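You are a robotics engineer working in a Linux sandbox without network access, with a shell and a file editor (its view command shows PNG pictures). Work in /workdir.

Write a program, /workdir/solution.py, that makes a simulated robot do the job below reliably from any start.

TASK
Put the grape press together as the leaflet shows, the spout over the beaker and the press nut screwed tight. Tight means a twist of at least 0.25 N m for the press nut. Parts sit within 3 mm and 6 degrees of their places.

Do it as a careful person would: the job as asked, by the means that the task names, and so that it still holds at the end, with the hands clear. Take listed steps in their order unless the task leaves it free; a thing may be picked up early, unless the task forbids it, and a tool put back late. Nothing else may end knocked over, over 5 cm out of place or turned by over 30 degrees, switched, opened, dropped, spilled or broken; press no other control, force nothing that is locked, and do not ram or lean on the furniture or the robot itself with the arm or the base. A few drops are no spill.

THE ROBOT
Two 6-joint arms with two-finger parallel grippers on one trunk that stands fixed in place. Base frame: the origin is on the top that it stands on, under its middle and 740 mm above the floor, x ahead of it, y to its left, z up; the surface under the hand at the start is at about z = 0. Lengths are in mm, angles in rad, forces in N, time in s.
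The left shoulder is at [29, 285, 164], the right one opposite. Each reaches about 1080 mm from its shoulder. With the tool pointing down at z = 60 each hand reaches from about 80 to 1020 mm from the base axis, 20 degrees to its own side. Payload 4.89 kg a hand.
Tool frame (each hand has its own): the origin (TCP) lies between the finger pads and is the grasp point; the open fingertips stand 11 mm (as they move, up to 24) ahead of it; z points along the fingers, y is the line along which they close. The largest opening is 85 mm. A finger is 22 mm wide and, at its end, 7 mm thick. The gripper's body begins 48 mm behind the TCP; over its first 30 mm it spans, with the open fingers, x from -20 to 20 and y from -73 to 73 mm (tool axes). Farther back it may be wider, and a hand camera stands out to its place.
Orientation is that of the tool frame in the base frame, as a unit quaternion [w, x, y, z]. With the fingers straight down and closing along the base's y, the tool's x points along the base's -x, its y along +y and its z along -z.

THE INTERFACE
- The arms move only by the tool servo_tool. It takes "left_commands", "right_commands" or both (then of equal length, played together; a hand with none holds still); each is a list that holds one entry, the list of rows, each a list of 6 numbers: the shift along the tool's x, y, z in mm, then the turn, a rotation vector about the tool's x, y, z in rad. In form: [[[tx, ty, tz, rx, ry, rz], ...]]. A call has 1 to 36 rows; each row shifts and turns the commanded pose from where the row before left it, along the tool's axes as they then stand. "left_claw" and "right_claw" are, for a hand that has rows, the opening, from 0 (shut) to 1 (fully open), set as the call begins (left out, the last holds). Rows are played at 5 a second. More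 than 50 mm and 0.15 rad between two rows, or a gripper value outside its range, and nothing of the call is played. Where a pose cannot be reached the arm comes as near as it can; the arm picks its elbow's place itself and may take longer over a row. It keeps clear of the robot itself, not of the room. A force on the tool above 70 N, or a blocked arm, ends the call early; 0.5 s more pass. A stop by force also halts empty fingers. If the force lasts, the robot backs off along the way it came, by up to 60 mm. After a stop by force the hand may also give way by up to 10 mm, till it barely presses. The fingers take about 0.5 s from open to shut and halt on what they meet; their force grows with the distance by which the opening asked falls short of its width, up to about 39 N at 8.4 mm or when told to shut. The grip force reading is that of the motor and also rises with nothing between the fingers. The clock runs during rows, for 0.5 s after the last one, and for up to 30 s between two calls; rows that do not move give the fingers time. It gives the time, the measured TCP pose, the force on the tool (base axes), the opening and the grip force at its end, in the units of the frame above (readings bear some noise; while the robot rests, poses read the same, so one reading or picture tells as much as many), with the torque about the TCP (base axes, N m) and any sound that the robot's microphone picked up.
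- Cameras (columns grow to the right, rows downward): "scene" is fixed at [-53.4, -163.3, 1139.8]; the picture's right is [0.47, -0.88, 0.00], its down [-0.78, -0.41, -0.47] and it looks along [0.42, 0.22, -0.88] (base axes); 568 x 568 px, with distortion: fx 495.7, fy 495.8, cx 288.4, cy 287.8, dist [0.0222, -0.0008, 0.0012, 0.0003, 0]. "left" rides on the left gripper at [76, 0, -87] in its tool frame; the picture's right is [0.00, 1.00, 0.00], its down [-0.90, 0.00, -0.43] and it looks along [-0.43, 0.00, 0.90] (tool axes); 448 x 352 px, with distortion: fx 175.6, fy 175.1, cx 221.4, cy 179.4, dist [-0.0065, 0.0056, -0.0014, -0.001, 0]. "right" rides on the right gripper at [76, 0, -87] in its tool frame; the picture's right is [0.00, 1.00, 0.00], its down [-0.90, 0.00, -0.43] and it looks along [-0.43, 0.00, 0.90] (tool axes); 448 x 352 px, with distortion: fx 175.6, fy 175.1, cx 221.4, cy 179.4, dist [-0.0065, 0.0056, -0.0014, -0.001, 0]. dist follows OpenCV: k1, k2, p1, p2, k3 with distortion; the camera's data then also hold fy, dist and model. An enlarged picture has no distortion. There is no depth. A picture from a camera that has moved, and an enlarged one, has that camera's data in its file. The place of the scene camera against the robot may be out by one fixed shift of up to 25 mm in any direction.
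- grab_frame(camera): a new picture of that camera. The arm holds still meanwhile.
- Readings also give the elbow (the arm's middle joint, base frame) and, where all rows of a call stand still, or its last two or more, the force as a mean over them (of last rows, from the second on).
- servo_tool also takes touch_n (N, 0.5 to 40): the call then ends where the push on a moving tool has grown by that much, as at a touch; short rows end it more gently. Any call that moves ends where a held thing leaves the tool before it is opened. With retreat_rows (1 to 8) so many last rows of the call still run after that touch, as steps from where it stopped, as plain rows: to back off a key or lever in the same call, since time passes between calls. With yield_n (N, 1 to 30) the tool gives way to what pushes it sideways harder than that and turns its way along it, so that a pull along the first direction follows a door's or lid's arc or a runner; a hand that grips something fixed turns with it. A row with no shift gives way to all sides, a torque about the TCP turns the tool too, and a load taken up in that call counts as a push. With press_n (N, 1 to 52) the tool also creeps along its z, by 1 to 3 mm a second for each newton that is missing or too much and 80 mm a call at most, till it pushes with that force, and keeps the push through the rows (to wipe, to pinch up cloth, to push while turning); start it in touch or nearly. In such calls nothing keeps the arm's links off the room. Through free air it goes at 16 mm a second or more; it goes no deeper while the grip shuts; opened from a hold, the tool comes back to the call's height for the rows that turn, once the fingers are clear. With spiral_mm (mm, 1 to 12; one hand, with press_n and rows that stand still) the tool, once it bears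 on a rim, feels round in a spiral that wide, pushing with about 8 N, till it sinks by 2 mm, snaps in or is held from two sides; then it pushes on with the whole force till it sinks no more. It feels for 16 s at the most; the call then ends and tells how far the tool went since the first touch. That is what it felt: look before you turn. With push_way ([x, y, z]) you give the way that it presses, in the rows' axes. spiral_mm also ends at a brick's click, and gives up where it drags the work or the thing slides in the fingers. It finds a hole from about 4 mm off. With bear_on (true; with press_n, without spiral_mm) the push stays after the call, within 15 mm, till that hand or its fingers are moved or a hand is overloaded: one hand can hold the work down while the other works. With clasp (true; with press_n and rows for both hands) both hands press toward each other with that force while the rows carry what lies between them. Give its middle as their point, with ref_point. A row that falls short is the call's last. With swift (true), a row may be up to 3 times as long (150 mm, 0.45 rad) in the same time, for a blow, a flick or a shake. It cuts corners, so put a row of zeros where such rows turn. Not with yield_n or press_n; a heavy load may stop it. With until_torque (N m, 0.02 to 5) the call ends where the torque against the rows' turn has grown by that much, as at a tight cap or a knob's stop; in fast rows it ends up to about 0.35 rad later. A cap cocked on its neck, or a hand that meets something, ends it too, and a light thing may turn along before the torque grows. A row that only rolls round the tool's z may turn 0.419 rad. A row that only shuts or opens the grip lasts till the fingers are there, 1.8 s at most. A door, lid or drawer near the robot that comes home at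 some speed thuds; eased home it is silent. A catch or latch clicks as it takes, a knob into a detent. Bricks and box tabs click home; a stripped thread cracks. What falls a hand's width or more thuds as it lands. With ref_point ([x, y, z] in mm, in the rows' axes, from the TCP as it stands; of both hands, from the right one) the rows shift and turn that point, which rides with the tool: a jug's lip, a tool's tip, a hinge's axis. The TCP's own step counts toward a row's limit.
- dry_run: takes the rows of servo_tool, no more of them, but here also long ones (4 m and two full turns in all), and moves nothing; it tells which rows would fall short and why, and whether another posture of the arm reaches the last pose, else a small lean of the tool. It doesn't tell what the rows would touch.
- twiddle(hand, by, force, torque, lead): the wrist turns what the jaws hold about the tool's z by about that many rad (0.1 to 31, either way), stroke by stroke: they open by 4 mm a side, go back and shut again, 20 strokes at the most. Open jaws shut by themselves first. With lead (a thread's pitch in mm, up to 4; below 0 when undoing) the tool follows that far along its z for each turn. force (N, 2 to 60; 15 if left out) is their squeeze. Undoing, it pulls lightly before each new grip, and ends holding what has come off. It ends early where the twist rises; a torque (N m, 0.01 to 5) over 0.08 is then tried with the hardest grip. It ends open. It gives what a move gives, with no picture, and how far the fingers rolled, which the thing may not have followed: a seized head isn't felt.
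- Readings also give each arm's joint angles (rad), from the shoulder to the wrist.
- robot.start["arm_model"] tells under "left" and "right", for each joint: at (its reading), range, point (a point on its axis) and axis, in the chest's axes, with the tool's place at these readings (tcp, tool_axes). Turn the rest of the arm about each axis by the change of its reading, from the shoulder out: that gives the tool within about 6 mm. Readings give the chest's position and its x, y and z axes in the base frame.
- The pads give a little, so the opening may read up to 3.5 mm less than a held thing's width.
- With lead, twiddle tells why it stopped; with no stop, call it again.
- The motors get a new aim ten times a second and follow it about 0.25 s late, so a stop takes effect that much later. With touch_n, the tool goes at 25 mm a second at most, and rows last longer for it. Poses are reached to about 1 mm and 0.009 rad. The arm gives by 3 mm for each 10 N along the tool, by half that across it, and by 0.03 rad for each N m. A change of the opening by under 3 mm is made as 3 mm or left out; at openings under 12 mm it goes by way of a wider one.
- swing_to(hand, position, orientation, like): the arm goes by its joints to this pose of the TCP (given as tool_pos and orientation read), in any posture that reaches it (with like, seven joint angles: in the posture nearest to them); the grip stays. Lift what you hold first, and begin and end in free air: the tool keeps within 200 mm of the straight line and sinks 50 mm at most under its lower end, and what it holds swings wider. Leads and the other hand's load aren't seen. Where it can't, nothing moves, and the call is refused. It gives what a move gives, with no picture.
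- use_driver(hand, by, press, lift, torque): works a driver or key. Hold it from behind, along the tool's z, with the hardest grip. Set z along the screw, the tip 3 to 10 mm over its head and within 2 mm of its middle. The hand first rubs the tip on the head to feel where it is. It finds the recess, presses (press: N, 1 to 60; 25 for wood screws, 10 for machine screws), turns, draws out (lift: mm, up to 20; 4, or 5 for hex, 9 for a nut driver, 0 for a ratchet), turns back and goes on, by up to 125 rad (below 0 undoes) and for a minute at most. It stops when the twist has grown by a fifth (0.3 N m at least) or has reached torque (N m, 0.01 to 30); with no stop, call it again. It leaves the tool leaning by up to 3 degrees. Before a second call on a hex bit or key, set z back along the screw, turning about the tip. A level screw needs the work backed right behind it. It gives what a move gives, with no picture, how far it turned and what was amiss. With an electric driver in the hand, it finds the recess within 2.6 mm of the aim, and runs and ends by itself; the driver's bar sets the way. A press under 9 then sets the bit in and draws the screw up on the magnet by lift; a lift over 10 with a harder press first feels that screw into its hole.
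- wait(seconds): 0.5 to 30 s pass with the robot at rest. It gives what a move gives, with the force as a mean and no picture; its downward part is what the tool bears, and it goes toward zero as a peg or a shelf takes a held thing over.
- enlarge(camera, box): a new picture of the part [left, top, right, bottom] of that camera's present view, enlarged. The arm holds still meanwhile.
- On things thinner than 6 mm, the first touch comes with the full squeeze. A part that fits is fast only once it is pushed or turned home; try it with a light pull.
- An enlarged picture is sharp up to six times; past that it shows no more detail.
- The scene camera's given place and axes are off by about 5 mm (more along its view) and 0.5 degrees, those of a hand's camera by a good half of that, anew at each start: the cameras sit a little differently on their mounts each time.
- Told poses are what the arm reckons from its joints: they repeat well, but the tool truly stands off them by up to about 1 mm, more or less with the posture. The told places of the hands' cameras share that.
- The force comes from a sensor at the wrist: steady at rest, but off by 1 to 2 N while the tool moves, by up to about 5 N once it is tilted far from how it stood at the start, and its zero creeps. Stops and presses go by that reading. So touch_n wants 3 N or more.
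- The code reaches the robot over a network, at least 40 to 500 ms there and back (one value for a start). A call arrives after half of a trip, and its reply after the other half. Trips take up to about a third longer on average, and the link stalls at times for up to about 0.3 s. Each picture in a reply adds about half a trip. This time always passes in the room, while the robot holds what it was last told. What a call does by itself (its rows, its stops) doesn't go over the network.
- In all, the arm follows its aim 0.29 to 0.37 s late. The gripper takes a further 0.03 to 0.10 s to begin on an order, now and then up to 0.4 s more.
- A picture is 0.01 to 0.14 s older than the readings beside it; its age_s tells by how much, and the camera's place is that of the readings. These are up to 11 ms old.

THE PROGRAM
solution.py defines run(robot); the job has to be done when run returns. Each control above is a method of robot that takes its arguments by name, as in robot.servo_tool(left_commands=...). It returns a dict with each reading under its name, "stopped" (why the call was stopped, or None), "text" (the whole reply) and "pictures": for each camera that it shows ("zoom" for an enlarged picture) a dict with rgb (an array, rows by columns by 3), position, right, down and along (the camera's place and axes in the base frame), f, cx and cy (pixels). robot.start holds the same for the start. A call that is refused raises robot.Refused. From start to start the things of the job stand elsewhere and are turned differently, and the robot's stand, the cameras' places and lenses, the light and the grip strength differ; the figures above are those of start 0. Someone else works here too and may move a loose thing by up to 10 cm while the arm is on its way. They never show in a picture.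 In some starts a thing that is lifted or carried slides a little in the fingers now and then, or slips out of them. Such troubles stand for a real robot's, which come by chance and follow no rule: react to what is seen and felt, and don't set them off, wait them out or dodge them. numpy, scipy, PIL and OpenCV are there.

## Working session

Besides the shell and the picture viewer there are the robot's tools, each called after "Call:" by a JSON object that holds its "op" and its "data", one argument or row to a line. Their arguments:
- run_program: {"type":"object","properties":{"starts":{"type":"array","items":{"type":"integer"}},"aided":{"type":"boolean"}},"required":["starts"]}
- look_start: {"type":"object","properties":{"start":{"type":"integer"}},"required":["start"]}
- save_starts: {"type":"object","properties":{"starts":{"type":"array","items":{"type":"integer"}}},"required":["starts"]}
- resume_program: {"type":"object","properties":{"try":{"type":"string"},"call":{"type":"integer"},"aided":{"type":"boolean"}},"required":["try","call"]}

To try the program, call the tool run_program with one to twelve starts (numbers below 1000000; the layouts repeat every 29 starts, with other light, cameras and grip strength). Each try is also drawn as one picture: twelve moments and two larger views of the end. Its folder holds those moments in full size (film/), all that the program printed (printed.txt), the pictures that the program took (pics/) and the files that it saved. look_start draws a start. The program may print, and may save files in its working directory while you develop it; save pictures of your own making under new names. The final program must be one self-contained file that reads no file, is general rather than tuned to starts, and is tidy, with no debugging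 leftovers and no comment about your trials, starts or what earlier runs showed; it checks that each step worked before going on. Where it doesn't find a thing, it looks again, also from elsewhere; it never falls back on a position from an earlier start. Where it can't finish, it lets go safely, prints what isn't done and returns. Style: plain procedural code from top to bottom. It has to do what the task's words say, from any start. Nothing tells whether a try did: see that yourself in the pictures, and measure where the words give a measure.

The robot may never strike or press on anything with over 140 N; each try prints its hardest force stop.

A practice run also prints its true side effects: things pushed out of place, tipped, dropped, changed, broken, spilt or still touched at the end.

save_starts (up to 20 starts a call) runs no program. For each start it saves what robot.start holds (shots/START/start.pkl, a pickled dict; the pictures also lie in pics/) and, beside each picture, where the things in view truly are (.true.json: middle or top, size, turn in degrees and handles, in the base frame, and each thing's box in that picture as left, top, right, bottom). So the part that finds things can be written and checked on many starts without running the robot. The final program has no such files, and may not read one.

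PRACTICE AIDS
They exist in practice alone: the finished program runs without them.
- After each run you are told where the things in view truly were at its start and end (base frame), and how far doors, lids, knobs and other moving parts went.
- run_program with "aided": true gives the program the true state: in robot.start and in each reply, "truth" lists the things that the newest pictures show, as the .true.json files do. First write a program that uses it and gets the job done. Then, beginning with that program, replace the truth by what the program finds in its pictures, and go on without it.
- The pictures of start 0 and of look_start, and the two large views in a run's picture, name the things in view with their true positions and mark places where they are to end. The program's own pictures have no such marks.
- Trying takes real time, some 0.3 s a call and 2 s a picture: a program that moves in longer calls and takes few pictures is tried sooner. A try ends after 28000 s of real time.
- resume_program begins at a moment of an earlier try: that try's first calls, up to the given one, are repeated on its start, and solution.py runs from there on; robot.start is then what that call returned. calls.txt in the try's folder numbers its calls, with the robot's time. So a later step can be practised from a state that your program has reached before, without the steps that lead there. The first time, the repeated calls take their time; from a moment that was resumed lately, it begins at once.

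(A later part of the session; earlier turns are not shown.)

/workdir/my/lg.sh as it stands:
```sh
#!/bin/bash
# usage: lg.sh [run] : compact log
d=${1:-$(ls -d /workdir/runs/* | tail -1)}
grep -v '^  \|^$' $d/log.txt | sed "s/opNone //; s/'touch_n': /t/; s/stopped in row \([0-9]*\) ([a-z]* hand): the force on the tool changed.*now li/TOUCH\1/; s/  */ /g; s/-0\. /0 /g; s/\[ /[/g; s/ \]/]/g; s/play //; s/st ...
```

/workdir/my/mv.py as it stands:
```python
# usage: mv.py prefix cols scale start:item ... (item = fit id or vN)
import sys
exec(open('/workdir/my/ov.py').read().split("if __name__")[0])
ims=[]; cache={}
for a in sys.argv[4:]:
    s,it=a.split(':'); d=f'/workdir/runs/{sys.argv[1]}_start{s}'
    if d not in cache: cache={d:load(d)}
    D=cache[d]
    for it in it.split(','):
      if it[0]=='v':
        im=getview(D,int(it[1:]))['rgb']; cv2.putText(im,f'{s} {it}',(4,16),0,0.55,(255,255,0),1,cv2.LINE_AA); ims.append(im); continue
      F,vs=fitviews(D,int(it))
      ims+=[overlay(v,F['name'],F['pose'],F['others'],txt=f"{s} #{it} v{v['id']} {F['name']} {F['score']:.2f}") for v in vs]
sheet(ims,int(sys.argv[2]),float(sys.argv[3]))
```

View /workdir/my/v.png

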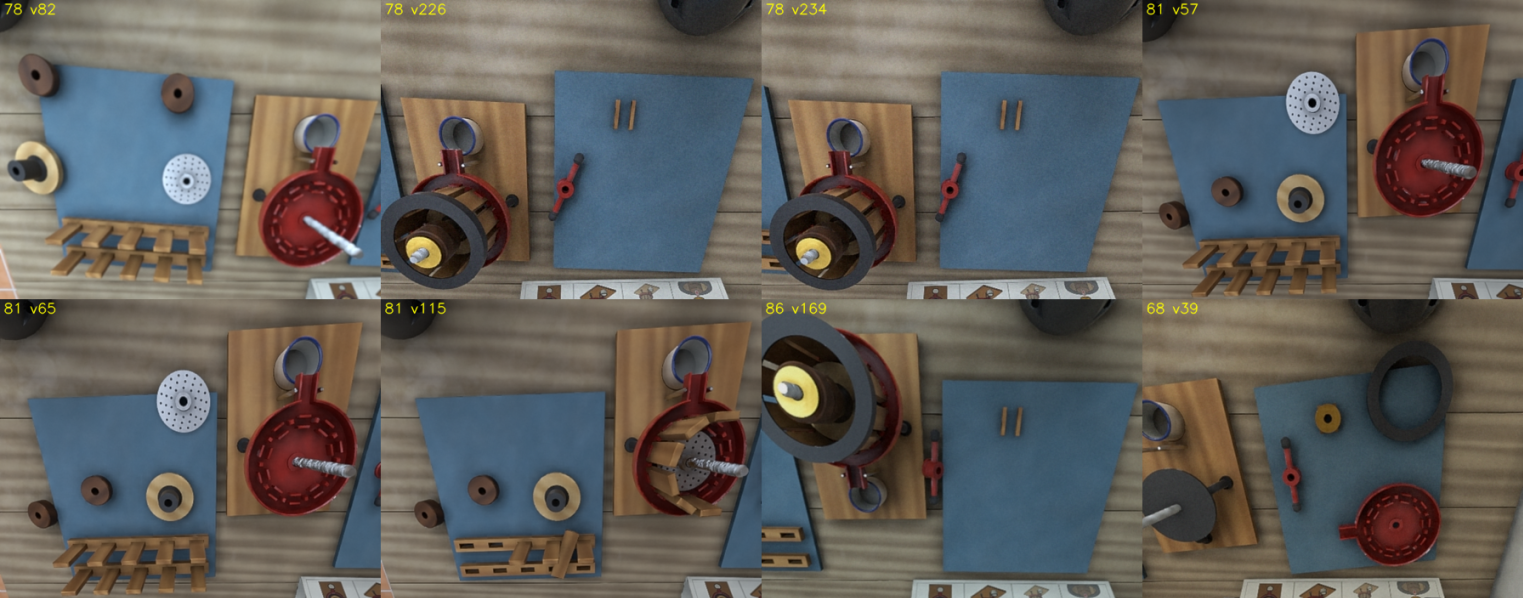

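```bash
cd /workdir && for s in 34 69 72 77 78 80 81 83 86 68 67 75; do my/lg.sh runs/031_start$s | sed -n '/STEP 2 /,/STEP 3 /p' | grep -B1 'op0.0\|met some' | grep -v '^--' | sed "s/^/$s /; s/F\[[^]]*\]//; s/PRINT.*/MET/" | cut -c1-80 | paste - - ; done; my/lg.sh runs/031_start78 | sed -n '/STEP 2 /,/STEP 3 /p' | grep -v 'settle\|loose\|fit.* pan v' | cut -c1-150 | sed -n 7,22p;  my/lg.sh runs/031_start68 | grep -B8 -A3 'has moved' | cut -c1-170; grep -c . runs/031_start68/calls.txt; grep -i 'force' runs/031_start68/log.txt | grep -v changed | cut -c1-250
```

```text
34 [120 t197] left n7 {t5.0} -> [362.8 294.6 46.3]  w13.6 g0.1 	34 [121 t199] left n1 op0.0 {} -> [363.2 294.6 46.4]  w3.1 g22.1 
69 [119 t162] left n8 {t5.0} -> [393.2 474.9 45.7]  w13.2 g0.1 	69 [120 t163] left n1 op0.0 {} -> [393. 475.1 45.7]  w4.4 g32.4 
72 [103 t141] left n8 {t5.0} -> [483.6 381.2 45.6]  w12.8 g0.0 	72 [104 t142] left n1 op0.0 {} -> [483.2 381.2 45.4]  w3.2 g22.5 
77 [100 t135] left n7 {t5.0} -> [377.4 370. 46.5]  w13.2 g0.1 	77 [101 t136] left n1 op0.0 {} -> [378. 370.5 46.7]  w3.1 g35.0 
78 [99 t133] left n7 {t5.0} -> [370.4 463.1 50.7]  w13.1 g0.1 TOUCH7 	78 [99 t133] MET
78 [125 t167] left n7 {t5.0} -> [371.1 462.4 46.8]  w12.9 g0.1 	78 [126 t168] left n1 op0.0 {} -> [371.4 461.6 46.7]  w4.8 g25.3 
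78 [206 t282] left n7 {t5.0} -> [374.6 369.5 53.2]  w13.1 g0.1 TOUCH7 	78 [206 t282] MET
78 [233 t320] left n7 {t5.0} -> [373.7 369.6 46.6]  w12.9 g0.0 	78 [234 t321] left n1 op0.0 {} -> [374. 369.8 46.6]  w3.2 g23.1 
80 [117 t180] left n7 {t5.0} -> [387.9 501.2 46.7]  w13.1 g0.2 	80 [118 t181] left n1 op0.0 {} -> [387.8 500.8 46.5]  w5.1 g25.7 
81 [117 t156] left n7 {t5.0} -> [370.8 363.2 53.1]  w13.7 g0.1 TOUCH7 	81 [117 t156] MET
81 [142 t190] left n7 {t5.0} -> [370.2 362.6 45.5]  w13.3 g0.0 	81 [143 t191] left n1 op0.0 {} -> [370.4 362.6 45.7]  w3.1 g33.4 
83 [99 t158] left n7 {t5.0} -> [364.6 278.8 45.5]  w12.8 g0.0 	83 [100 t159] left n1 op0.0 {} -> [364.9 278.9 45.6]  w3.2 g31.9 
86 [97 t136] left n7 {t5.0} -> [376.3 416.2 48.9]  w12.8 g0.0 TOUCH7 	86 [98 t138] left n1 op0.0 {} -> [376.4 416.2 49.]  w3.2 g21.2 
68 [101 t141] left n7 {t5.0} -> [359. 485.5 53.2]  w13.2 g0.0 TOUCH7 	68 [101 t141] MET
68 [128 t175] left n7 {t5.0} -> [357.8 486.8 48.8]  w12.8 g0.0 TOUCH7 	68 [129 t176] left n1 op0.0 {} -> [358.3 486.5 49.]  w4.8 g26.4 
68 [158 t213] left n7 {t5.0} -> [356.9 486.1 53.8]  w12.8 g0.1 TOUCH7 	68 [158 t213] MET
68 [182 t244] left n7 {t5.0} -> [356.6 486.8 53.2]  w13.2 g0.2 TOUCH7 	68 [182 t244] MET
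68 [206 t274] left n7 {t5.0} -> [355.8 487.3 46.2]  w13.2 g0.0 	68 [207 t275] left n1 op0.0 {} -> [355.7 486.8 46.1]  w4.8 g27.0 
68 [241 t326] left n7 {t5.0} -> [371.4 397.4 53.]  w13.6 g0.0 stopped in row 7 (	68 [241 t326] MET
67 [102 t143] left n7 {t5.0} -> [456.9 339.9 46.9]  w13.1 g0.1 	67 [103 t144] left n1 op0.0 {} -> [456. 339.3 45.8]  w3.2 g26.6 
75 [156 t250] left n7 {t5.0} -> [414.8 540.9 53.1]  w13.3 g0.1 TOUCH7 	75 [156 t250] MET
75 [181 t290] left n7 {t5.0} -> [414.8 542.1 47.]  w13.3 g0.1 	75 [182 t291] left n1 op0.0 {} -> [414.9 541.8 46.3]  w5.2 g34.9 
[106 t141] fit#13 stand v[33] s0.89 [389.6 70. 0] tilt0.0 d[-0.4 0.1 -0.1] rv[0 0.1 -0.1]
[118 t155] plan left pan dry1 at[371.5 462.4 45.9] z[0. 0. -1.] roll-0.4 strain0.1 put z[0. 0. -1.] roll0.2
[125 t167] left n7 {t5.0} -> [371.1 462.4 46.8] F[-0.1 0.8 2.] w12.9 g0.1 
[126 t168] left n1 op0.0 {} -> [371.4 461.6 46.7] F[-0.1 0. 0.4] w4.8 g25.3 
[131 t176] fit#20 pan inhand v[39] s0.73 [-1.9 -75.7 35.] tilt177.7 d[-2. 0.5 -3.5] rv[-0.6 2.2 1.3]
[132 t176] fit#21 stand v[40] s0.46 [392. 62.9 -0.5] tilt0.1 d[2. -7. -0.6] rv[0 0 -2.7]
[132 t176] PRINT pan: the stand has moved
[132 t176] RECOVER left pan [435.2 132.1 268.9] from [371.4 461.6 46.7]
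[136 t186] left n11 {t5.0} -> [372.1 462.1 50.9] F[1.3 -0.5 -2.1] w3.9 g24.6 TOUCH10
[137 t188] left n1 op12.3 {} -> [372.7 461.4 51.] F[0.7 -0.1 0.4] w12.0 g0.0 
[143 t194] fit#22 stand v[42] s0.88 [391.6 60.6 -0.1] tilt0.1 d[1.6 -9.3 -0.1] rv[-0.1 0. -2.3]
[145 t197] fit#23 stand v[43] s0.89 [391.6 60.1 -0.8] tilt0.0 d[7.8 -6.2 -0.8] rv[-0.1 0. 39.7]
[201 t270] plan left pan dry1 at[373.8 368. 43.7] z[0. 0. -1.] roll-2.0 strain0.1 put z[0 0. -1.] roll-1.1
[206 t282] left n7 {t5.0} -> [374.6 369.5 53.2] F[1.2 0.1 1.1] w13.1 g0.1 TOUCH7 
[206 t282] PRINT pan: the fingers met something beside the pan
[206 t282] RECOVER left pan [374.6 369.5 53.2] from None
[200 t265] fit#39 pan v[58, 59] s0.78 [422. 449.9 14.5] tilt0.9 d[-0.1 0 -0.3] rv[0.3 0.8 -0.2]
[201 t265] plan left pan dry1 at[355.3 486.6 46.8] z[0 0. -1.] roll-0.4 strain0.3 put z[0 0 -1.] roll0.2
[204 t270] fit#40 pan v[60] s0.79 [422.9 450.3 14.4] tilt0.5 d[-0.3 0.9 -0.1] rv[-0.1 -0.4 0.4]
[205 t272] settle n1 [-0.2 -0.1 0.2] [2.5 -2.3 -4.5]
[206 t274] left n7 {t5.0} -> [355.8 487.3 46.2] F[-1. 1.3 1.1] w13.2 g0.0 
[207 t275] left n1 op0.0 {} -> [355.7 486.8 46.1] F[-0.6 0.2 0.2] w4.8 g27.0 
[212 t283] fit#41 pan inhand v[61] s0.73 [-1.6 -75.9 33.8] tilt178.5 d[-1.7 0.5 -2.3] rv[-0.4 1.5 1.1]
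[213 t283] fit#42 stand v[62] s0.19 [375.9 75.4 -0.1] tilt0.0 d[1.3 -4.1 0] rv[0. 0 -0.1]
[213 t283] PRINT pan: the stand has moved
[213 t283] RECOVER left pan [412.8 145.6 268.6] from [355.7 486.8 46.1]
[217 t293] left n11 {t5.0} -> [355.7 487.5 46.5] F[-0.4 0.4 -2.4] w4.8 g27.2 TOUCH11
[218 t294] left n1 op12.3 {} -> [355.7 486.4 46.5] F[-0.6 0. 0.2] w12.0 g0.1 
252
[130 t178] GOFAIL from [358.3 486.5  49. ] rv[  90.2 -155.7   -0.9] via [array([358.4, 486.3,  74. ])] at [358.5 486.4  74.4] rv[-90.2 155.5   1.1] [-0.663, -0.293, 0.0, 2.573, 2.283, 1.581, 0.387] time_s: 178.0 | left_tool_pos: [358.5, 486.4, 74.4] 
[241 t326] play left n7 opNone {'touch_n': 5.0} -> [371.4 397.4  53. ] F[-0.1 -0.6  1.2] M[0.0, -0.02, 0.0] w13.6 g0.0 stopped in row 7 (left hand): the force on the tool passed its limit at 70 N (the readings are from after the  
```

```bash
cd /workdir && for s in 34 67; do my/lg.sh runs/031_start$s | grep -B2 'has moved' | grep fit | head -4 | cut -c1-120; done; for s in 34 69 72 77 78 80 81 83 86 68 67 75; do echo -n "$s: "; my/lg.sh runs/031_start$s | grep -B1 'fit#[0-9]* stand' | grep -A1 inhand | grep -v '^--' | awk '{if($4=="stand"){printf "%s ", substr($6,2)} else {printf "%s", substr($4,1,2)}}'; echo; done;  for s in 34 69 72 77 78 80 81 83 86 68 67 75; do my/lg.sh runs/031_start$s | grep -B1 'fit#[0-9]* stand' | grep -A1 -v 'inhand\|^--\|stand' | grep ' stand ' | awk '{print substr($6,2)}' | sort -n | head -3 | tr '\n' ' '; echo -n '| '; done
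```

```text
[167 t281] fit#22 strainer inhand v[50] s0.87 [9.6 0.1 30.1] tilt140.0 d[1.4 -0.7 0.2] rv[0.3 -0.3 0.]
[168 t281] fit#23 stand v[51] s0.00 [284.6 -43.7 0.] tilt0.1 d[0 0. 0.] rv[0. 0 -0.]
[202 t338] fit#29 strainer inhand v[59] s0.86 [10.3 0 29.8] tilt139.8 d[0.7 -0.5 0.1] rv[-0.1 0.1 0]
[203 t338] fit#30 stand v[60] s0.00 [284.6 -43.7 0.] tilt0.1 d[0 0. 0.] rv[0. 0 -0.]
[147 t214] fit#21 strainer inhand v[41] s0.84 [11.5 -0.2 29.7] tilt139.9 d[-0.2 0. -0.7] rv[-0.3 0.4 0.]
[148 t214] fit#22 stand v[42] s0.82 [370.9 32.8 0.1] tilt0.0 d[5.5 -0.5 0.1] rv[0 0 0.2]
[184 t270] fit#28 strainer inhand v[50] s0.81 [11.6 -0.1 29.1] tilt139.4 d[-0.5 0.4 -0.3] rv[0.1 0.6 0.]
[185 t270] fit#29 stand v[51] s0.89 [369.5 33. 0.1] tilt0.0 d[4.1 -0.2 0.1] rv[0 0 0.2]
34: be0.80 pa0.50 st0.00 st0.00 st0.00 st0.00 st0.00 st0.00 
69: be0.87 pa0.48 st0.97 st0.89 st0.86 st0.85 st0.88 st0.87 st0.85 st0.88 st0.83 st0.86 st0.86 ho0.73 pl0.84 bl0.84 
72: be0.82 pa0.45 st0.94 st0.88 st0.82 st0.84 st0.91 st0.86 st0.83 st0.89 st0.87 st0.86 st0.88 ho0.75 pl0.86 bl0.86 bl0.90 wa0.84 nu0.83 
77: be0.81 pa0.50 st0.87 st0.92 st0.91 st0.91 st0.98 st0.87 st0.94 st0.86 st0.87 st0.72 st0.89 st0.87 ho0.81 
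78: be0.79 pa0.46 pa0.44 st0.89 st0.89 st0.85 st0.85 st0.85 st0.87 st0.83 st0.80 st0.89 st0.93 st0.88 ho0.76 pl0.84 bl0.90 bl0.84 wa0.84 nu0.88 
80: be0.93 pa0.51 st0.93 st0.88 st0.89 st0.86 st0.87 st0.87 st0.85 st0.90 st0.88 st0.92 st0.87 ho0.74 pl0.86 bl0.87 bl0.84 wa0.80 
81: be0.82 pa0.48 st0.98 st0.92 st0.87 st0.83 st0.91 st0.90 st0.83 st0.92 st0.85 st0.94 
83: be0.82 pa0.48 st0.96 st0.94 st0.90 st0.90 st0.84 st0.90 st0.88 st0.85 st0.86 st0.90 st0.86 
86: be0.88 pa0.51 pa0.49 st0.84 st0.88 st0.85 st0.87 st0.97 st0.86 st0.92 st0.87 st0.87 st0.78 st0.98 st0.85 ho0.76 pl0.88 bl0.90 bl0.91 wa0.92 
68: be0.85 pa0.19 
67: be0.82 pa0.43 st0.82 st0.89 st0.84 st0.92 st0.86 st0.82 st0.88 st0.86 st0.81 st0.89 st0.89 st0.90 st0.87 st0.88 st0.81 
75: be0.93 pa0.41 st0.95 st0.91 st0.89 st0.84 st0.90 st0.88 st0.86 st0.90 st0.89 st0.89 st0.88 ho0.74 pl0.88 bl0.87 bl0.88 
0.61 0.74 0.77 | 0.51 0.73 0.76 | 0.52 0.72 0.74 | 0.56 0.82 0.84 | 0.51 0.72 0.75 | 0.60 0.72 0.76 | 0.61 0.78 0.79 | 0.65 0.76 0.79 | 0.57 0.79 0.81 | 0.25 0.33 0.87 | 0.50 0.75 0.75 | 0.61 0.76 0.79 | 
```

```bash
cd /workdir && my/lg.sh runs/031_start83 | grep -B9 -A9 -m1 'PRINT stave' | grep -v 'settle' | cut -c1-330; echo; my/lg.sh runs/031_start67 | grep -B22 -A9 -m1 'PRINT stave' | grep -v 'settle\| stand v' | cut -c1-170
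```

```text
[242 t416] right n1 op14.0 {} -> [375.7 -79.8 192.6] F[-0.1 0.2 0.] w14.0 g0.0 
[248 t422] fit#43 stand v[64] s0.79 [390.1 -29.7 -0.1] tilt0.1 d[0.3 0.1 -0.2] rv[0. 0 -0.1]
[251 t426] fit#44 stave v[63, 65] s0.39 [382.5 -81.4 79.3] tilt4.4 d[7.6 0.8 0.7] rv[0.5 -4.3 0.4]
[252 t426] plan right stave dry1 at[494. -254.8 126.6] z[0 0. -1.] roll-1.5 strain0.0 put z[0. 0 -1.] roll0.9
[255 t434] fit#45 stave v[66] s0.80 [495.2 -252.8 13.7] tilt0.4 d[1.9 -1.8 0.1] rv[-0.3 -0.3 -0.1]
[259 t441] right n6 {t5.0} -> [495. -253.4 126.9] F[-0.1 0.8 0.1] w20.0 g0.1 
[260 t443] right n1 op0.0 {} -> [495.1 -253.4 126.9] F[0.1 0.6 0.3] w9.2 g35.5 
[265 t456] GOFAIL from [376.1 -79.8 359.8] rv[28. 177.5 0.] via [array([375. , -79.8, 219.6])] at [375.9 -80.4 348.1] rv[28.1 177.7 -0.4] [0.531, -0.112, 0.0, 1.672, 1.559, 1.574, 0.845] time_s: 455.8 | left_tool_pos: [600.9, 339.7, 439.4] | left_orientation: [0.001, -0.041, 0.999, -0.002] | left_wrist_force: [-0.1, 0.0, 0.5] | 
[265 t456] PRINT stave: the right hand cannot reach that far
[265 t456] RECOVER right stave [375.9 -80.4 348.1] from [495.1 -253.4 126.9]
[269 t468] right n11 {t5.0} -> [495.1 -253.1 121.1] F[-0.1 0.9 -0.2] w8.8 g35.7 
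[270 t469] right n1 op14.0 {} -> [495. -253.1 121.1] F[-0.1 0.5 0.2] w13.6 g0.0 
[276 t476] fit#46 stand v[68] s0.81 [390. -29.7 -0.3] tilt0.1 d[0.1 0.1 -0.4] rv[0. -0.1 0]
[279 t480] fit#47 stave v[67, 69] s0.78 [375.1 -80.6 79.9] tilt0.1 d[0.2 -0.7 1.4] rv[0 -0.1 0.9]
[279 t480] === STEP 7 stave 3
[280 t480] plan right stave dry1 at[493.7 -198.8 126.7] z[0 0. -1.] roll-1.4 strain0.0 put z[0. 0 -1.] roll0.2
[283 t486] fit#48 stave v[70] s0.83 [495. -197.7 13.7] tilt0.1 d[1. -1.8 0] rv[-0.2 0.2 -0.5]

[411 t608] right n1 op0.0 {} -> [406.4 -316.3 126.4] F[-0.2 1.5 0.4] w9.1 g31.3 
[416 t620] fit#76 stave inhand v[101] s0.67 [5. 0.5 111.4] tilt177.8 d[5. -0.5 1.6] rv[-0.3 -2.2 0]
[417 t620] fit#78 pan v[101] s0.68 [365.9 33.8 73.6] tilt0.5 d[-0.7 0.3 0] rv[0. 0 1.7]
[419 t625] right n12 {t5.0} -> [405.1 69. 207.] F[-0.4 2. 0.3] w8.8 g30.9 TOUCH5
[420 t642] right n1 {'press_n': 8, 'spiral_mm': 4, 'push_way': [0.03923575639685169, 0.00391238027456633, 0.9992223219587087]} -> [404.9 68.4 203.6] F[0.9 0.3 8.7] w8.8 g
[421 t644] right n3 {t10.0} -> [404.7 68.5 214.5] F[0.2 1.6 -1.] w8.8 g30.4 
[425 t649] fit#79 stave inhand v[103] s0.59 [-0.7 0.4 108.9] tilt178.8 d[-0.7 -0.4 4.1] rv[-0.2 1.1 0]
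[426 t649] fit#81 pan v[103] s0.72 [365.7 34. 73.6] tilt0.5 d[-0.5 0.1 0] rv[0. 0 2.1]
[430 t656] right n12 {t5.0} -> [404. 69.9 204.2] F[0. 2.3 0.5] w8.8 g30.6 TOUCH5
[431 t673] right n1 {'press_n': 8, 'spiral_mm': 4, 'push_way': [-0.019839002856400938, 0.004674110620618021, 0.999792261750195]} -> [407.2 68.4 201.6] F[-2. 3.5 6.5] w8.8
[432 t674] right n3 {t10.0} -> [407.1 67.2 212.5] F[-0.1 2. -0.4] w8.8 g30.8 
[436 t679] fit#82 stave inhand v[105] s0.70 [-4.9 1. 107.5] tilt176.1 d[-4.9 -1. 5.5] rv[-0.6 3.8 0]
[437 t679] fit#84 pan v[105] s0.69 [365.4 33.8 73.7] tilt0.5 d[-0.2 0.3 0.1] rv[0 0 2.1]
[441 t686] right n12 {t5.0} -> [403. 70. 202.2] F[0. 1.6 0.2] w8.8 g30.7 TOUCH5
[442 t704] right n1 {'press_n': 8, 'spiral_mm': 4, 'push_way': [-0.0675048682837937, 0.010879751640014045, 0.9976596231993352]} -> [402.8 68.8 200.5] F[3.5 -1.5 8.7] w8.8
[443 t705] right n3 {t10.0} -> [400.8 69.6 210.1] F[0.4 2. -1.] w8.8 g30.5 
[443 t705] PRINT stave: the stave would not go on
[443 t705] RECOVER right stave [400.8 69.6 210.1] from [406.4 -316.3 126.4]
[447 t718] right n11 {t5.0} -> [406.6 -316.2 135.1] F[0.2 1.9 0.8] w8.8 g30.9 TOUCH8
[448 t719] right n1 op14.0 {} -> [406.5 -316.2 135.1] F[0.4 1.7 0.2] w14.1 g0.0 
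[459 t731] fit#86 stave v[107, 109] s0.19 [407.8 64.1 83.] tilt1.2 d[-3.3 0.1 4.5] rv[-1.2 0 -0.8]
[460 t731] plan right stave dry1 at[401.6 -260.6 126.6] z[0 0. -1.] roll-1.6 strain0.0 put z[0 0 -1.] roll-1.5
[462 t738] fit#87 stave v[110] s0.56 [403.8 -254.2 13.4] tilt1.5 d[6. -2.9 -0.2] rv[-1.4 0.7 -0.3]
[465 t743] right n6 {t5.0} -> [400.9 -252.6 126.7] F[0.3 1.8 0.2] w20.3 g0.1 
```

```bash
cd /workdir && python3 my/mv.py 031 4 1 67:76,78,79,82,86 83:44; for s in 34 69 72 77 78 80 81 83 86 67 75; do my/lg.sh runs/031_start$s | grep -A8 'stave inhand' | grep 'inhand\|spiral' | awk '{if($4=="stave"){printf "%s/%s ", substr($7,3), substr($8,2)} else {printf "SP "}}'; echo " <$s"; done
```

```text
 <34
.81/0 .81/0.1 .71/-0.1 .64/0.8 .68/-1.1 .76/0.3 .64/0.2 .90/0.8 .91/0 .82/-0.5  <69
.91/-1.1 .84/-0.2 .67/-0.2 .77/0.9 .74/-0.4 .72/-0.9 .90/0.9 .88/-2. .91/0.1 .75/-0.2  <72
.89/0.4 .90/0.3 .65/-0.2 .86/-0.6 .95/-0.8 .94/-0.3 .89/-0.9 .87/-1. .65/-0.8 .71/0.2 .71/-0.3  <77
.85/-0.9 .89/-0.2 .74/-0.4 .70/0.4 .70/0.2 .67/-1.2 .88/0.2 .86/-0.7 .88/0.7 .67/-0.3  <78
.85/-1.7 .88/0. .74/0.5 .72/0.1 .74/0. .70/-1.2 .68/-0.4 .89/-0.6 .91/-0.2 .69/0.1  <80
.91/-0.1 .92/0.3 .73/0.4 .73/-0.4 .67/-0.9 .70/-0.3 .69/0.2 .88/-0.4 .91/0.2  <81
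.90/-0.1 .69/-1.3 SP .70/0 .71/-0.3 .74/-2.3 .68/-0.8 .87/-0.7 .92/-0.1 .92/0.8  <83
.90/-1.3 .67/4.8 SP .74/-2. .92/-0.2 .93/0.6 .91/0.2 .92/0.5 .81/-0.1 .71/-1.1 .75/-0.6 .75/-1.1  <86
.88/0.9 .88/0.8 .59/0.9 .66/1.6 .69/0 .59/-1.5 .67/5. SP .59/-0.7 SP .70/-4.9 SP .43/51.4 .69/1.7 .82/-0.4  <67
.88/-0.7 .87/0.8 .68/0.3 .74/0. .74/0.1 .69/1. .66/-0.4 .91/0.6 .89/-0.6 .75/-0.4  <75
```

View /workdir/my/v.png

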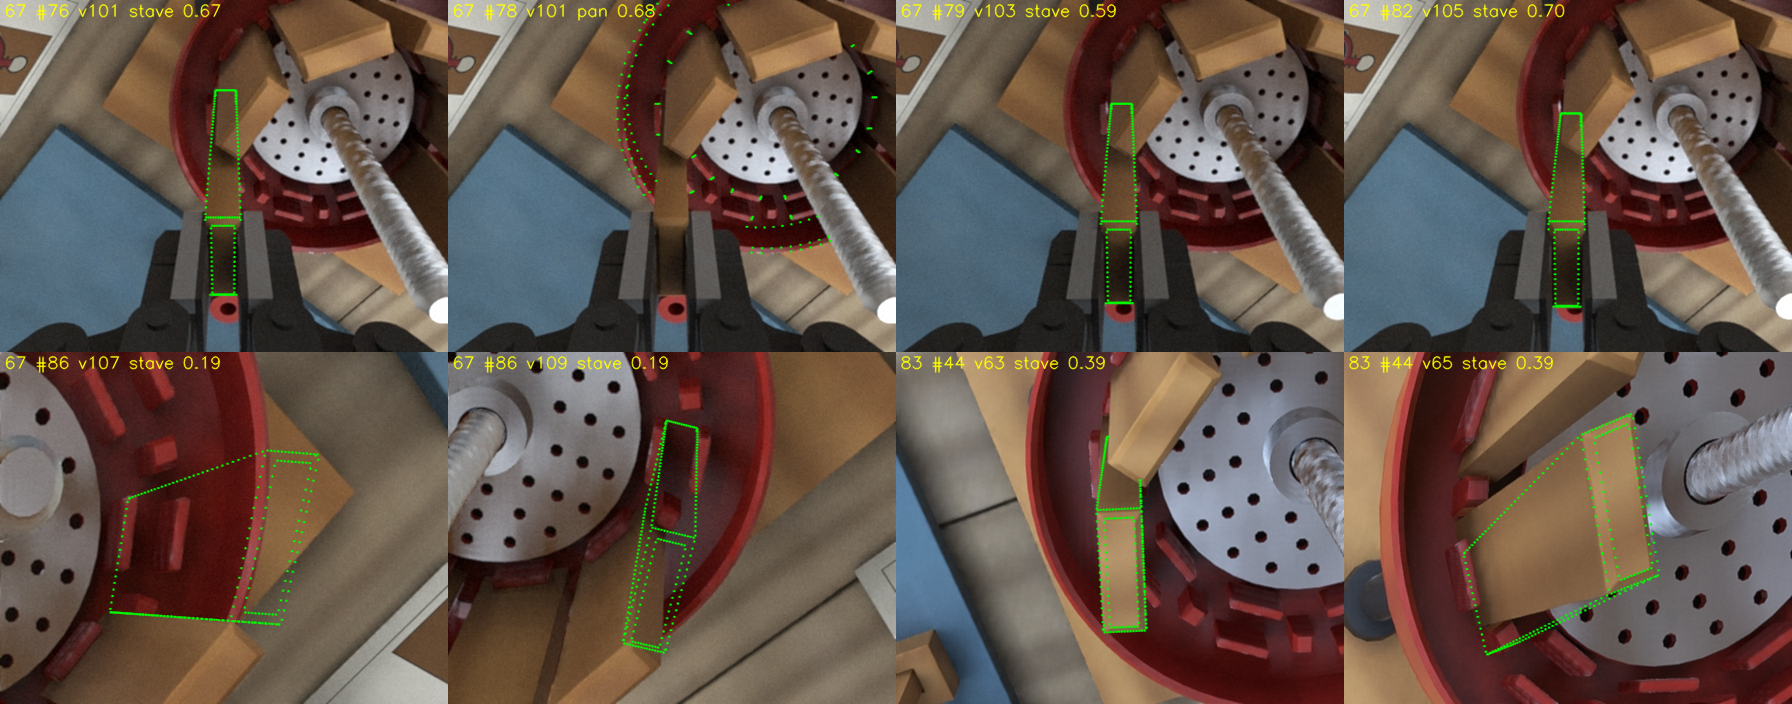

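```bash
cd /workdir && my/lg.sh runs/031_start77 | grep -v 'settle\| stand v\|loose' | sed -n '/STEP 14/,$p' | head -18 | cut -c1-170; my/lg.sh runs/031_start77 | grep 'stave v\[[0-9]*, \|STEP\|PRINT' | sed -n '5,30p' | grep -v STEP | cut -c1-120;  my/lg.sh runs/031_start77 | grep 'stave\|right n' | sed -n '/^\[3[89][0-9]/,$p' | head -30 | cut -c1-130 | grep -v 'plan\|op14\|op0'
```

```text
[461 t622] === STEP 14 hoop 0
[467 t632] fit#91 hoop v[112] s0.93 [219.6 477.1 8.7] tilt7.8 d[1.5 0.5 -5.3] rv[-5.7 -5.3 3.8]
[470 t638] fit#92 hoop v[112, 113] s0.88 [219.5 477. 9.4] tilt8.7 d[-0.1 -0.2 0.7] rv[-0.8 -0.6 -1.]
[471 t638] plan left hoop dry1 at[251. 437.8 46.9] z[-0.3 -0.4 -0.9] roll0.3 strain0.2 put z[-0.3 0.4 -0.9] roll-0.1
[474 t648] fit#93 hoop v[114] s0.93 [219.7 477.4 9.4] tilt8.6 d[0.2 0.4 0] rv[0.1 0.1 0]
[476 t652] left n6 {t5.0} -> [250.7 438.2 46.5] F[0.1 0.6 0.1] w29.5 g0.1 
[477 t653] left n1 op0.0 {} -> [250.8 438.2 46.4] F[0.4 0.5 0.6] w19.2 g38.2 
[483 t663] fit#94 hoop inhand v[115] s0.51 [-16.9 52.7 33.3] tilt150.1 d[5.6 0.5 -7.9] rv[-4.3 -3.4 -1.5]
[488 t668] left n11 {t5.0} -> [143.1 37.9 214.1] F[0.7 -0.4 -1.5] w19.7 g39.1 TOUCH3 
[489 t674] left n1 {'press_n': 8, 'spiral_mm': 4, 'push_way': [-0.49124953763408596, -0.09013386118025768, 0.8663427605994258]} -> [142.9 37.7 190.2] F[0.9 -0.6 -1.2] w19
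[490 t675] left n1 op25.0 {} -> [143. 37.7 190.4] F[1.1 -0.4 0.6] w24.5 g0.0 
[499 t682] fit#97 hoop v[117, 119] s0.84 [181.8 76.9 163.4] tilt0.6 d[-3.9 3.2 -0.6] rv[0.2 0.5 -4.1]
[499 t682] plan left hoop NONE dry0
[500 t688] plan right hoop NONE dry0
[500 t688] PRINT hoop: neither hand can take it
[500 t688] RECOVER right hoop [600.4 -339.7 440.9] from None
[501 t689] right n1 op25.0 {} -> [600.4 -339.7 440.9] F[-1.3 -0.1 -0.7] w24.7 g0.1 
[511 t700] fit#99 hoop v[120, 122] s0.86 [182.3 77. 164.] tilt0.1 d[-3.3 3.1 0] rv[0 0. 0.6]
[188 t260] fit#30 stave v[48, 50] s0.45 [237.5 76.6 81.6] tilt0.2 d[0.6 -0.1 3.2] rv[0. 0 0.2]
[214 t293] fit#36 stave v[54, 56] s0.76 [238.2 76.4 79.1] tilt0.3 d[0.7 -0.5 0.6] rv[-0.3 0.1 1.1]
[244 t332] fit#42 stave v[60, 62] s0.70 [227.3 106.5 79.] tilt0.4 d[-0.4 -0.7 0.5] rv[-0.4 0.1 -0.2]
[270 t367] fit#48 stave v[66, 68] s0.64 [200.4 125.3 80.2] tilt0.4 d[-0.4 -1. 1.7] rv[-0.2 -0.2 0.2]
[295 t402] fit#54 stave v[72, 74] s0.50 [168.7 124.3 77.5] tilt0.3 d[-1.4 -0.5 -1.1] rv[0 0.3 0.6]
[323 t438] fit#60 stave v[78, 80] s0.76 [141.6 104.7 78.5] tilt0.4 d[-0.7 -1. -0.1] rv[-0.3 -0.2 0.]
[351 t478] fit#66 stave v[84, 86] s0.53 [132.4 73.5 79.7] tilt0.5 d[-1. -0.6 1.1] rv[0.6 0 0.3]
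[382 t515] fit#72 stave v[90, 92] s0.49 [142.9 43.8 79.2] tilt0.7 d[-2. 0. 0.6] rv[-0.1 0.5 -0.1]
[407 t549] fit#78 stave v[96, 98] s0.69 [170.9 24.5 79.] tilt0.1 d[-0.1 0.4 0.5] rv[0. 0 -0.2]
[436 t588] fit#84 stave v[102, 104] s0.61 [203.3 25.8 80.6] tilt0.3 d[0.4 0.5 2.1] rv[0 0.2 -0.5]
[461 t622] fit#90 stave v[108, 110] s0.77 [228.4 45. 78.7] tilt0.3 d[-0.1 0.1 0.3] rv[0.1 0.1 -0.6]
[500 t688] PRINT hoop: neither hand can take it
[513 t707] PRINT hoop: neither hand can take it
[525 t726] PRINT hoop: neither hand can take it
[538 t746] PRINT hoop: neither hand can take it
[382 t515] fit#72 stave v[90, 92] s0.49 [142.9 43.8 79.2] tilt0.7 d[-2. 0. 0.6] rv[-0.1 0.5 -0.1]
[382 t515] === STEP 11 stave 7
[385 t519] fit#73 stave v[93] s0.79 [440.2 -209.7 13.4] tilt0.2 d[0.5 -1.2 -0.1] rv[-0.1 0.2 0.]
[388 t524] right n6 {t5.0} -> [440.3 -209.7 126.4] F[-1.5 -0.6 -0.2] w19.9 g0.0 
[394 t536] fit#74 stave inhand v[94] s0.65 [-0.8 -0.5 112.6] tilt179.6 d[0.8 -0.5 0.4] rv[-0.3 -0.3 0.]
[397 t542] right n12 {t5.0} -> [170.9 24.6 191.2] F[-1.1 -0.5 0.3] w8.9 g38.4 TOUCH12
[407 t549] fit#78 stave v[96, 98] s0.69 [170.9 24.5 79.] tilt0.1 d[-0.1 0.4 0.5] rv[0. 0 -0.2]
[407 t549] === STEP 12 stave 8
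[411 t556] fit#79 stave v[99] s0.83 [440. -153.7 13.4] tilt0.1 d[0.5 -1.1 -0.1] rv[-0.1 0.1 -0.1]
[415 t562] right n6 {t5.0} -> [439.4 -153.7 126.5] F[-1.1 -0.7 -0.2] w19.9 g0.3 
[421 t572] fit#80 stave inhand v[100] s0.71 [0.2 -0.7 112.9] tilt179.6 d[-0.2 -0.7 0.1] rv[-0.4 0.2 0.]
[426 t580] right n12 {t5.0} -> [203.5 25.7 191.4] F[-0.5 -0.5 0.6] w8.9 g39.2 TOUCH12
[436 t588] fit#84 stave v[102, 104] s0.61 [203.3 25.8 80.6] tilt0.3 d[0.4 0.5 2.1] rv[0 0.2 -0.5]
[436 t588] === STEP 13 stave 9
[439 t594] fit#85 stave v[105] s0.85 [439.8 -97.6 13.5] tilt0.2 d[0.5 -1.1 0.] rv[0. 0.1 -0.1]
[441 t597] right n6 {t5.0} -> [440.3 -97.7 126.7] F[-1.3 -0.1 0.] w19.9 g0.0 
[447 t607] fit#86 stave inhand v[106] s0.71 [-0.3 -0.8 113.9] tilt179.5 d[0.3 -0.8 -0.9] rv[-0.4 0.2 0.]
[451 t614] right n12 {t5.0} -> [229.6 44.3 191.6] F[-1.4 -0.2 0.4] w8.9 g39.3 TOUCH12
[461 t622] fit#90 stave v[108, 110] s0.77 [228.4 45. 78.7] tilt0.3 d[-0.1 0.1 0.3] rv[0.1 0.1 -0.6]
[501 t689] right n1 op25.0 {} -> [600.4 -339.7 440.9] F[-1.3 -0.1 -0.7] w24.7 g0.1 
[514 t709] right n1 op25.0 {} -> [599.9 -339.4 440.4] F[-0.8 -0.4 -1.2] w24.7 g0.1 
```

```bash
cd /workdir && for s in 69 72 77 78 80 86 75; do my/lg.sh runs/031_start$s | sed -n '/STEP 14/,/STEP 15/p' | grep -A4 -m1 'inhand' | grep -v 'settle\| stand\|op25' | sed "s/^/$s /; s/'push_way[^}]*//" | cut -c1-130; done; python3 my/mv.py 031 4 1 77:94,97,v116
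```

```text
69 [488 t688] fit#89 hoop inhand v[118] s0.85 [-11.5 55.2 29.] tilt143.8 d[-0.6 0.2 -1.7] rv[0.5 1. -2.2]
69 [493 t697] left n11 {t5.0} -> [196.8 109.1 194.4] F[-1.6 -0.4 -0.2] w19.2 g34.7 TOUCH11
72 [461 t672] fit#88 hoop inhand v[110] s0.83 [-11.1 55.3 27.1] tilt144.3 d[0. 0.4 0.1] rv[-0.9 1.3 -0.2]
72 [466 t680] left n11 {t5.0} -> [354.7 32.1 192.] F[0.4 0.8 2.] w18.4 g26.1 TOUCH11
77 [483 t663] fit#94 hoop inhand v[115] s0.51 [-16.9 52.7 33.3] tilt150.1 d[5.6 0.5 -7.9] rv[-4.3 -3.4 -1.5]
77 [488 t668] left n11 {t5.0} -> [143.1 37.9 214.1] F[0.7 -0.4 -1.5] w19.7 g39.1 TOUCH3 
77 [489 t674] left n1 {'press_n': 8, 'spiral_mm': 4, } -> [142.9 37.7 190.2] F[0.9 -0.6 -1.2] w19.2 g38.7 stopped in row 1 (left h
78 [621 t878] fit#117 hoop inhand v[159] s0.78 [-7. 55.8 28.8] tilt152.1 d[-1.5 0.8 0.8] rv[1.3 0.8 -0.6]
78 [625 t885] left n12 {t5.0} -> [351.2 22.5 193.] F[1.4 1. 3.9] w17.9 g26.7 
80 [476 t777] fit#89 hoop inhand v[119] s0.85 [-7.2 55.4 29.4] tilt151.2 d[-1.5 0.4 0.1] rv[0.7 -0.1 -0.3]
80 [480 t785] left n11 {t5.0} -> [256.5 28.1 193.5] F[0.4 -0.2 -2.2] w17.9 g26.3 TOUCH11
86 [488 t694] fit#93 hoop inhand v[113] s0.86 [-7.9 55.4 29.7] tilt151.3 d[-1.2 -0.1 -0.5] rv[0.4 0.2 -0.2]
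86 [493 t702] left n11 {t5.0} -> [194.4 78.4 194.] F[0.1 0.7 -2.] w19.2 g25.0 TOUCH11
75 [537 t885] fit#105 hoop inhand v[131] s0.86 [-7. -56.2 29.4] tilt151.2 d[-1.7 -1.2 0.2] rv[-1.7 -0.1 0.8]
75 [542 t895] left n11 {t5.0} -> [379.9 167.9 194.] F[1.9 -1.9 3.4] w17.9 g36.8 
```

View /workdir/my/v.png

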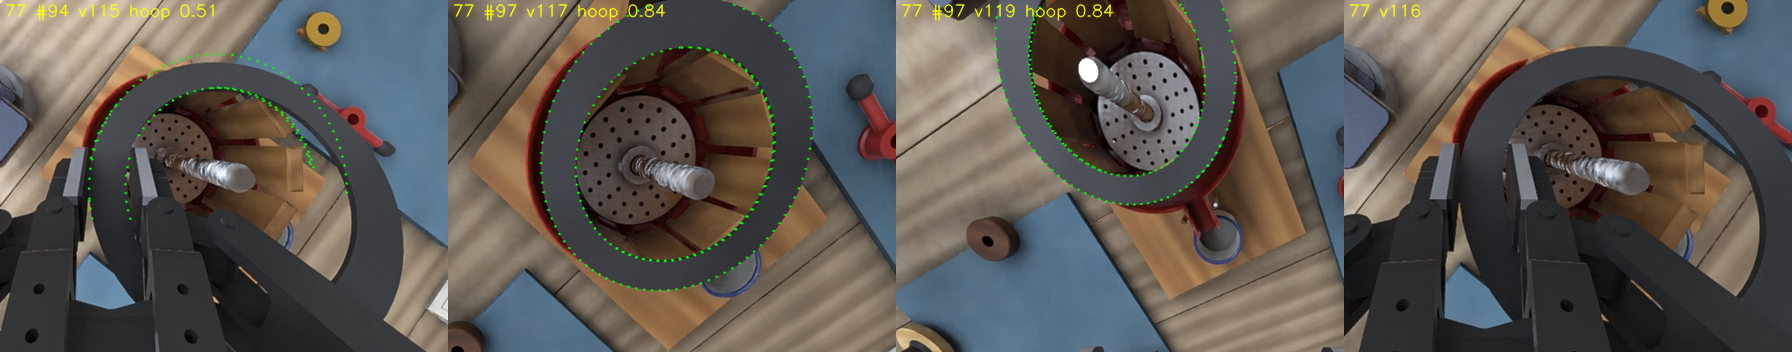

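```bash
cd /workdir && for s in 78 86 75 72 80; do my/lg.sh runs/031_start$s | sed -n '/STEP 18/,/STEP 19/p' | grep 'plan\|op0.0\|t5.0\|inhand\|PRINT\|out of reach' | sed "s/^/$s /; s/right hand out of reach, approached as far as the arm can//; s/F\[[^]]*\]//" | cut -c1-175 | head -16 | grep -v 'PRINT.*neither'; done
```

```text
78 [754 t1073] plan left washer NONE dry0
78 [757 t1079] plan right washer dry1 at[237.4 317.6 47.2] z[0 0. -1.] roll0.1 strain0.0 put z[0. 0 -1.] roll0.0
78 [763 t1090] right n4 {t5.0} -> [237.4 318.5 46.6]  w54.1 g0.0 
78 [764 t1091] right n1 op0.0 {} -> [237.7 318.9 50.7]  w0.0 g21.8 stopped in row 1 (right hand): the held thing left the tool; the commanded pose is now the measured one 
78 [764 t1091] PRINT washer: the fingers missed the washer
78 [767 t1096] right n7 {} -> [238.3 318.5 223.4]  w48.1 g0.1 [':row 5 (row 5: the arm would meet the other arm; short by 36.0 mm and 0.0 rad)']
78 [768 t1098] PRINT washer: the right hand cannot reach that far
78 [797 t1133] plan left washer NONE dry0
78 [799 t1138] plan right washer dry1 at[242.4 315.3 46.2] z[0 0. -1.] roll0.0 strain0.0 put z[0. 0 -1.] roll0.0
78 [806 t1150] right n4 {t5.0} -> [242.6 315.3 45.2]  w54.1 g0.0 
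78 [807 t1152] right n1 op0.0 {} -> [242.5 315.3 45.1]  w40.7 g26.9 
78 [808 t1154] PRINT washer: the right hand was stopped in row 5 (right hand): the held thing left the tool; the commanded pose is now the measured one
78 [811 t1159] right n11 {t5.0} -> [242.6 315.3 50.6]  w0.0 g21.5 TOUCH10
78 [814 t1164] right n7 {} -> [242. 315.9 228.]  w48.3 g0.0 [':row 5 (row 5: the arm would meet the other arm; short by 31.0 mm and 0.0 rad)']
78 [815 t1165] PRINT washer: the right hand cannot reach that far
78 [841 t1197] plan left washer NONE dry0
86 [628 t892] plan left washer NONE dry0
86 [631 t897] plan right washer dry1 at[248.2 355.7 46.9] z[0 0. -1.] roll-0.0 strain0.0 put z[0. 0. -1.] roll-0.0
86 [638 t909] right n4 {t5.0} -> [248.1 355.6 45.7]  w54.4 g0.1 
86 [639 t911] right n1 op0.0 {} -> [247.8 355.7 45.5]  w40.8 g24.4 
86 [640 t913] PRINT washer: the right hand was stopped in row 5 (right hand): the held thing left the tool; the commanded pose is now the measured one
86 [643 t918] right n11 {t5.0} -> [247.7 355.8 51.]  w0.0 g20.2 TOUCH10
86 [646 t922] right n7 {} -> [247.4 355.6 223.6]  w48.5 g0.1 [':row 5 (row 5: the arm would meet the other arm; short by 36.0 mm and 0.0 rad)']
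86 [647 t924] PRINT washer: the right hand cannot reach that far
86 [674 t957] plan left washer NONE dry0
86 [676 t961] plan right washer dry1 at[258. 351.5 46.] z[0 0. -1.] roll-0.0 strain0.0 put z[0. 0. -1.] roll-0.0
86 [681 t971] right n4 {t5.0} -> [257.8 352.3 45.7]  w54.4 g0.1 
86 [682 t973] right n1 op0.0 {} -> [257.8 352.3 45.8]  w40.8 g24.7 
86 [687 t980] fit#126 washer inhand v[160] s0.77 [0.2 0. 23.5] tilt178.9 d[-0.1 -0.2 -0.2] rv[-1.1 0.3 0]
86 [692 t987] right n10 {t5.0} -> [235.1 116.6 233.8]  w40.5 g23.8 
75 [679 t1126] plan left washer NONE dry0
75 [692 t1130] plan right washer NONE dry12
75 [721 t1178] plan left washer NONE dry0
75 [735 t1184] plan right washer NONE dry12
75 [765 t1234] plan left washer NONE dry0
75 [778 t1239] plan right washer NONE dry12
75 [808 t1289] plan left washer NONE dry0
75 [819 t1293] plan right washer NONE dry10
75 [850 t1344] plan left washer NONE dry0
75 [863 t1348] plan right washer NONE dry12
75 [892 t1397] plan left washer NONE dry0
72 [598 t870] plan left washer NONE dry0
72 [600 t874] plan right washer dry1 at[234.3 311.9 45.5] z[0. 0. -1.] roll0.1 strain0.0 put z[0. 0 -1.] roll0.0
72 [607 t887] right n4 {t5.0} -> [234.8 312. 45.3]  w54.4 g0.1 
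72 [608 t888] right n1 op0.0 {} -> [234.8 312. 45.4]  w39.2 g25.5 
72 [613 t896] fit#116 washer inhand v[146] s0.73 [0.7 0 23.] tilt179.3 d[-0.3 -0.6 0.2] rv[-0.5 0.5 0]
72 [616 t901] right n10 {t5.0} -> [397.7 69.6 233.1]  w39.2 g25.5 
80 [611 t997] plan left washer NONE dry0
80 [614 t1003] plan right washer dry1 at[237.6 309. 44.9] z[0. 0 -1.] roll0.1 strain0.0 put z[0 0 -1.] roll0.1
80 [619 t1014] right n4 {t5.0} -> [238.7 308.5 44.7]  w54.4 g0.2 
80 [620 t1016] right n1 op0.0 {} -> [238.5 308.5 45.]  w39.0 g26.7 
80 [625 t1024] fit#117 washer inhand v[155] s0.76 [1. 0. 22.5] tilt177.6 d[-0.5 -0.9 0.8] rv[-0.5 2.4 0]
80 [630 t1033] right n10 {t5.0} -> [294.2 68.5 232.]  w39.0 g26.7 
```

```bash
cd /workdir && for s in 80 86; do my/lg.sh runs/031_start$s | sed -n '/STEP 19/,$p' | grep -B2 -A1 -m1 'NONE' | cut -c1-150; done; my/lg.sh runs/031_start69 | sed -n '/STEP 16/,$p' | grep 'plan\|loose\|PRINT\|STEP\|block v\[[0-9]*, ' | head -14 | cut -c1-150; for n in beaker pan strainer plate block washer nut; do echo -n "$n: "; cat runs/031*/log.txt | grep "$n inhand" | awk '{print substr($7,3)}' | sort | tr '\n' ' '; echo; done
```

```text
[649 t1059] fit#121 nut v[161] s0.89 [298.9 206.5 3.9] tilt2.3 d[-2. 0.3 -10.1] rv[3.7 -0.4 179.9]
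[652 t1064] fit#122 nut v[161, 162] s0.80 [300.3 206.6 13.8] tilt0.5 d[-1. -0.1 10.] rv[-3.1 1. -179.9]
[652 t1064] plan left nut NONE dry0
[653 t1072] plan right nut NONE dry0
[744 t1053] fit#135 nut v[174] s0.49 [321.5 240.1 -3.8] tilt3.0 d[1.3 -0.7 -17.8] rv[-2.1 2.2 -0.7]
[747 t1058] fit#136 nut v[174, 175] s0.49 [323. 239. -0.7] tilt5.7 d[1.4 -1.2 3.2] rv[3.1 -5.6 -179.7]
[747 t1058] plan left nut NONE dry0
[748 t1065] plan right nut NONE dry0
[539 t764] === STEP 16 block 0
[542 t771] loose v132 nut3.5(311,302) blo2.3(130,-297) was1.5(191,376)
[548 t779] fit#101 block v[133, 134] s0.70 [141.6 -295.3 13.2] tilt29.6 d[0.4 0.3 0.4] rv[-0.6 0.1 -0.4]
[548 t779] plan right block NONE dry0
[568 t788] plan left block NONE dry19
[568 t788] PRINT block: neither hand can take it
[578 t802] fit#103 block v[135, 137] s0.20 [235.6 149.8 150.4] tilt0.7 d[-1.7 -0.7 -4.6] rv[-0.6 0.1 0.]
[580 t806] loose v138 nut3.4(311,302) blo2.3(130,-297) was1.6(191,376)
[582 t809] loose v139 nut3.4(311,302) blo2.3(130,-297) was1.6(191,376)
[584 t812] loose v140 nut3.7(312,302) blo2.3(130,-297) blo2.1(148,-182) was1.6(191,376)
[598 t816] PRINT block: no viewpoint is in reach
[608 t831] fit#106 block v[142, 144] s0.18 [233.6 148.1 152.6] tilt1.3 d[0.3 0.9 -2.4] rv[-0.3 -1.2 0]
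[610 t834] loose v145 nut3.2(311,301) blo2.3(130,-297) blo2.1(148,-182) was1.6(191,377)
[612 t836] loose v146 nut3.6(311,302) blo2.3(130,-297) blo2.1(148,-182) was1.6(191,377)
beaker: .68 .69 .69 .70 .71 .71 .72 .74 .75 .75 .76 .82 
pan: .65 .65 .67 .68 .68 .70 .72 .72 .72 .73 .73 .73 .75 .76 
strainer: .81 .83 .83 .84 .84 .84 .85 .86 .86 .86 .86 .87 .87 .87 .88 .89 .89 .89 .90 
plate: .78 .83 .85 .85 .86 .87 
block: .77 .79 .81 .88 .88 .88 .88 .89 .90 .91 .91 
washer: .73 .76 .77 .77 
nut: .75 .78 
```

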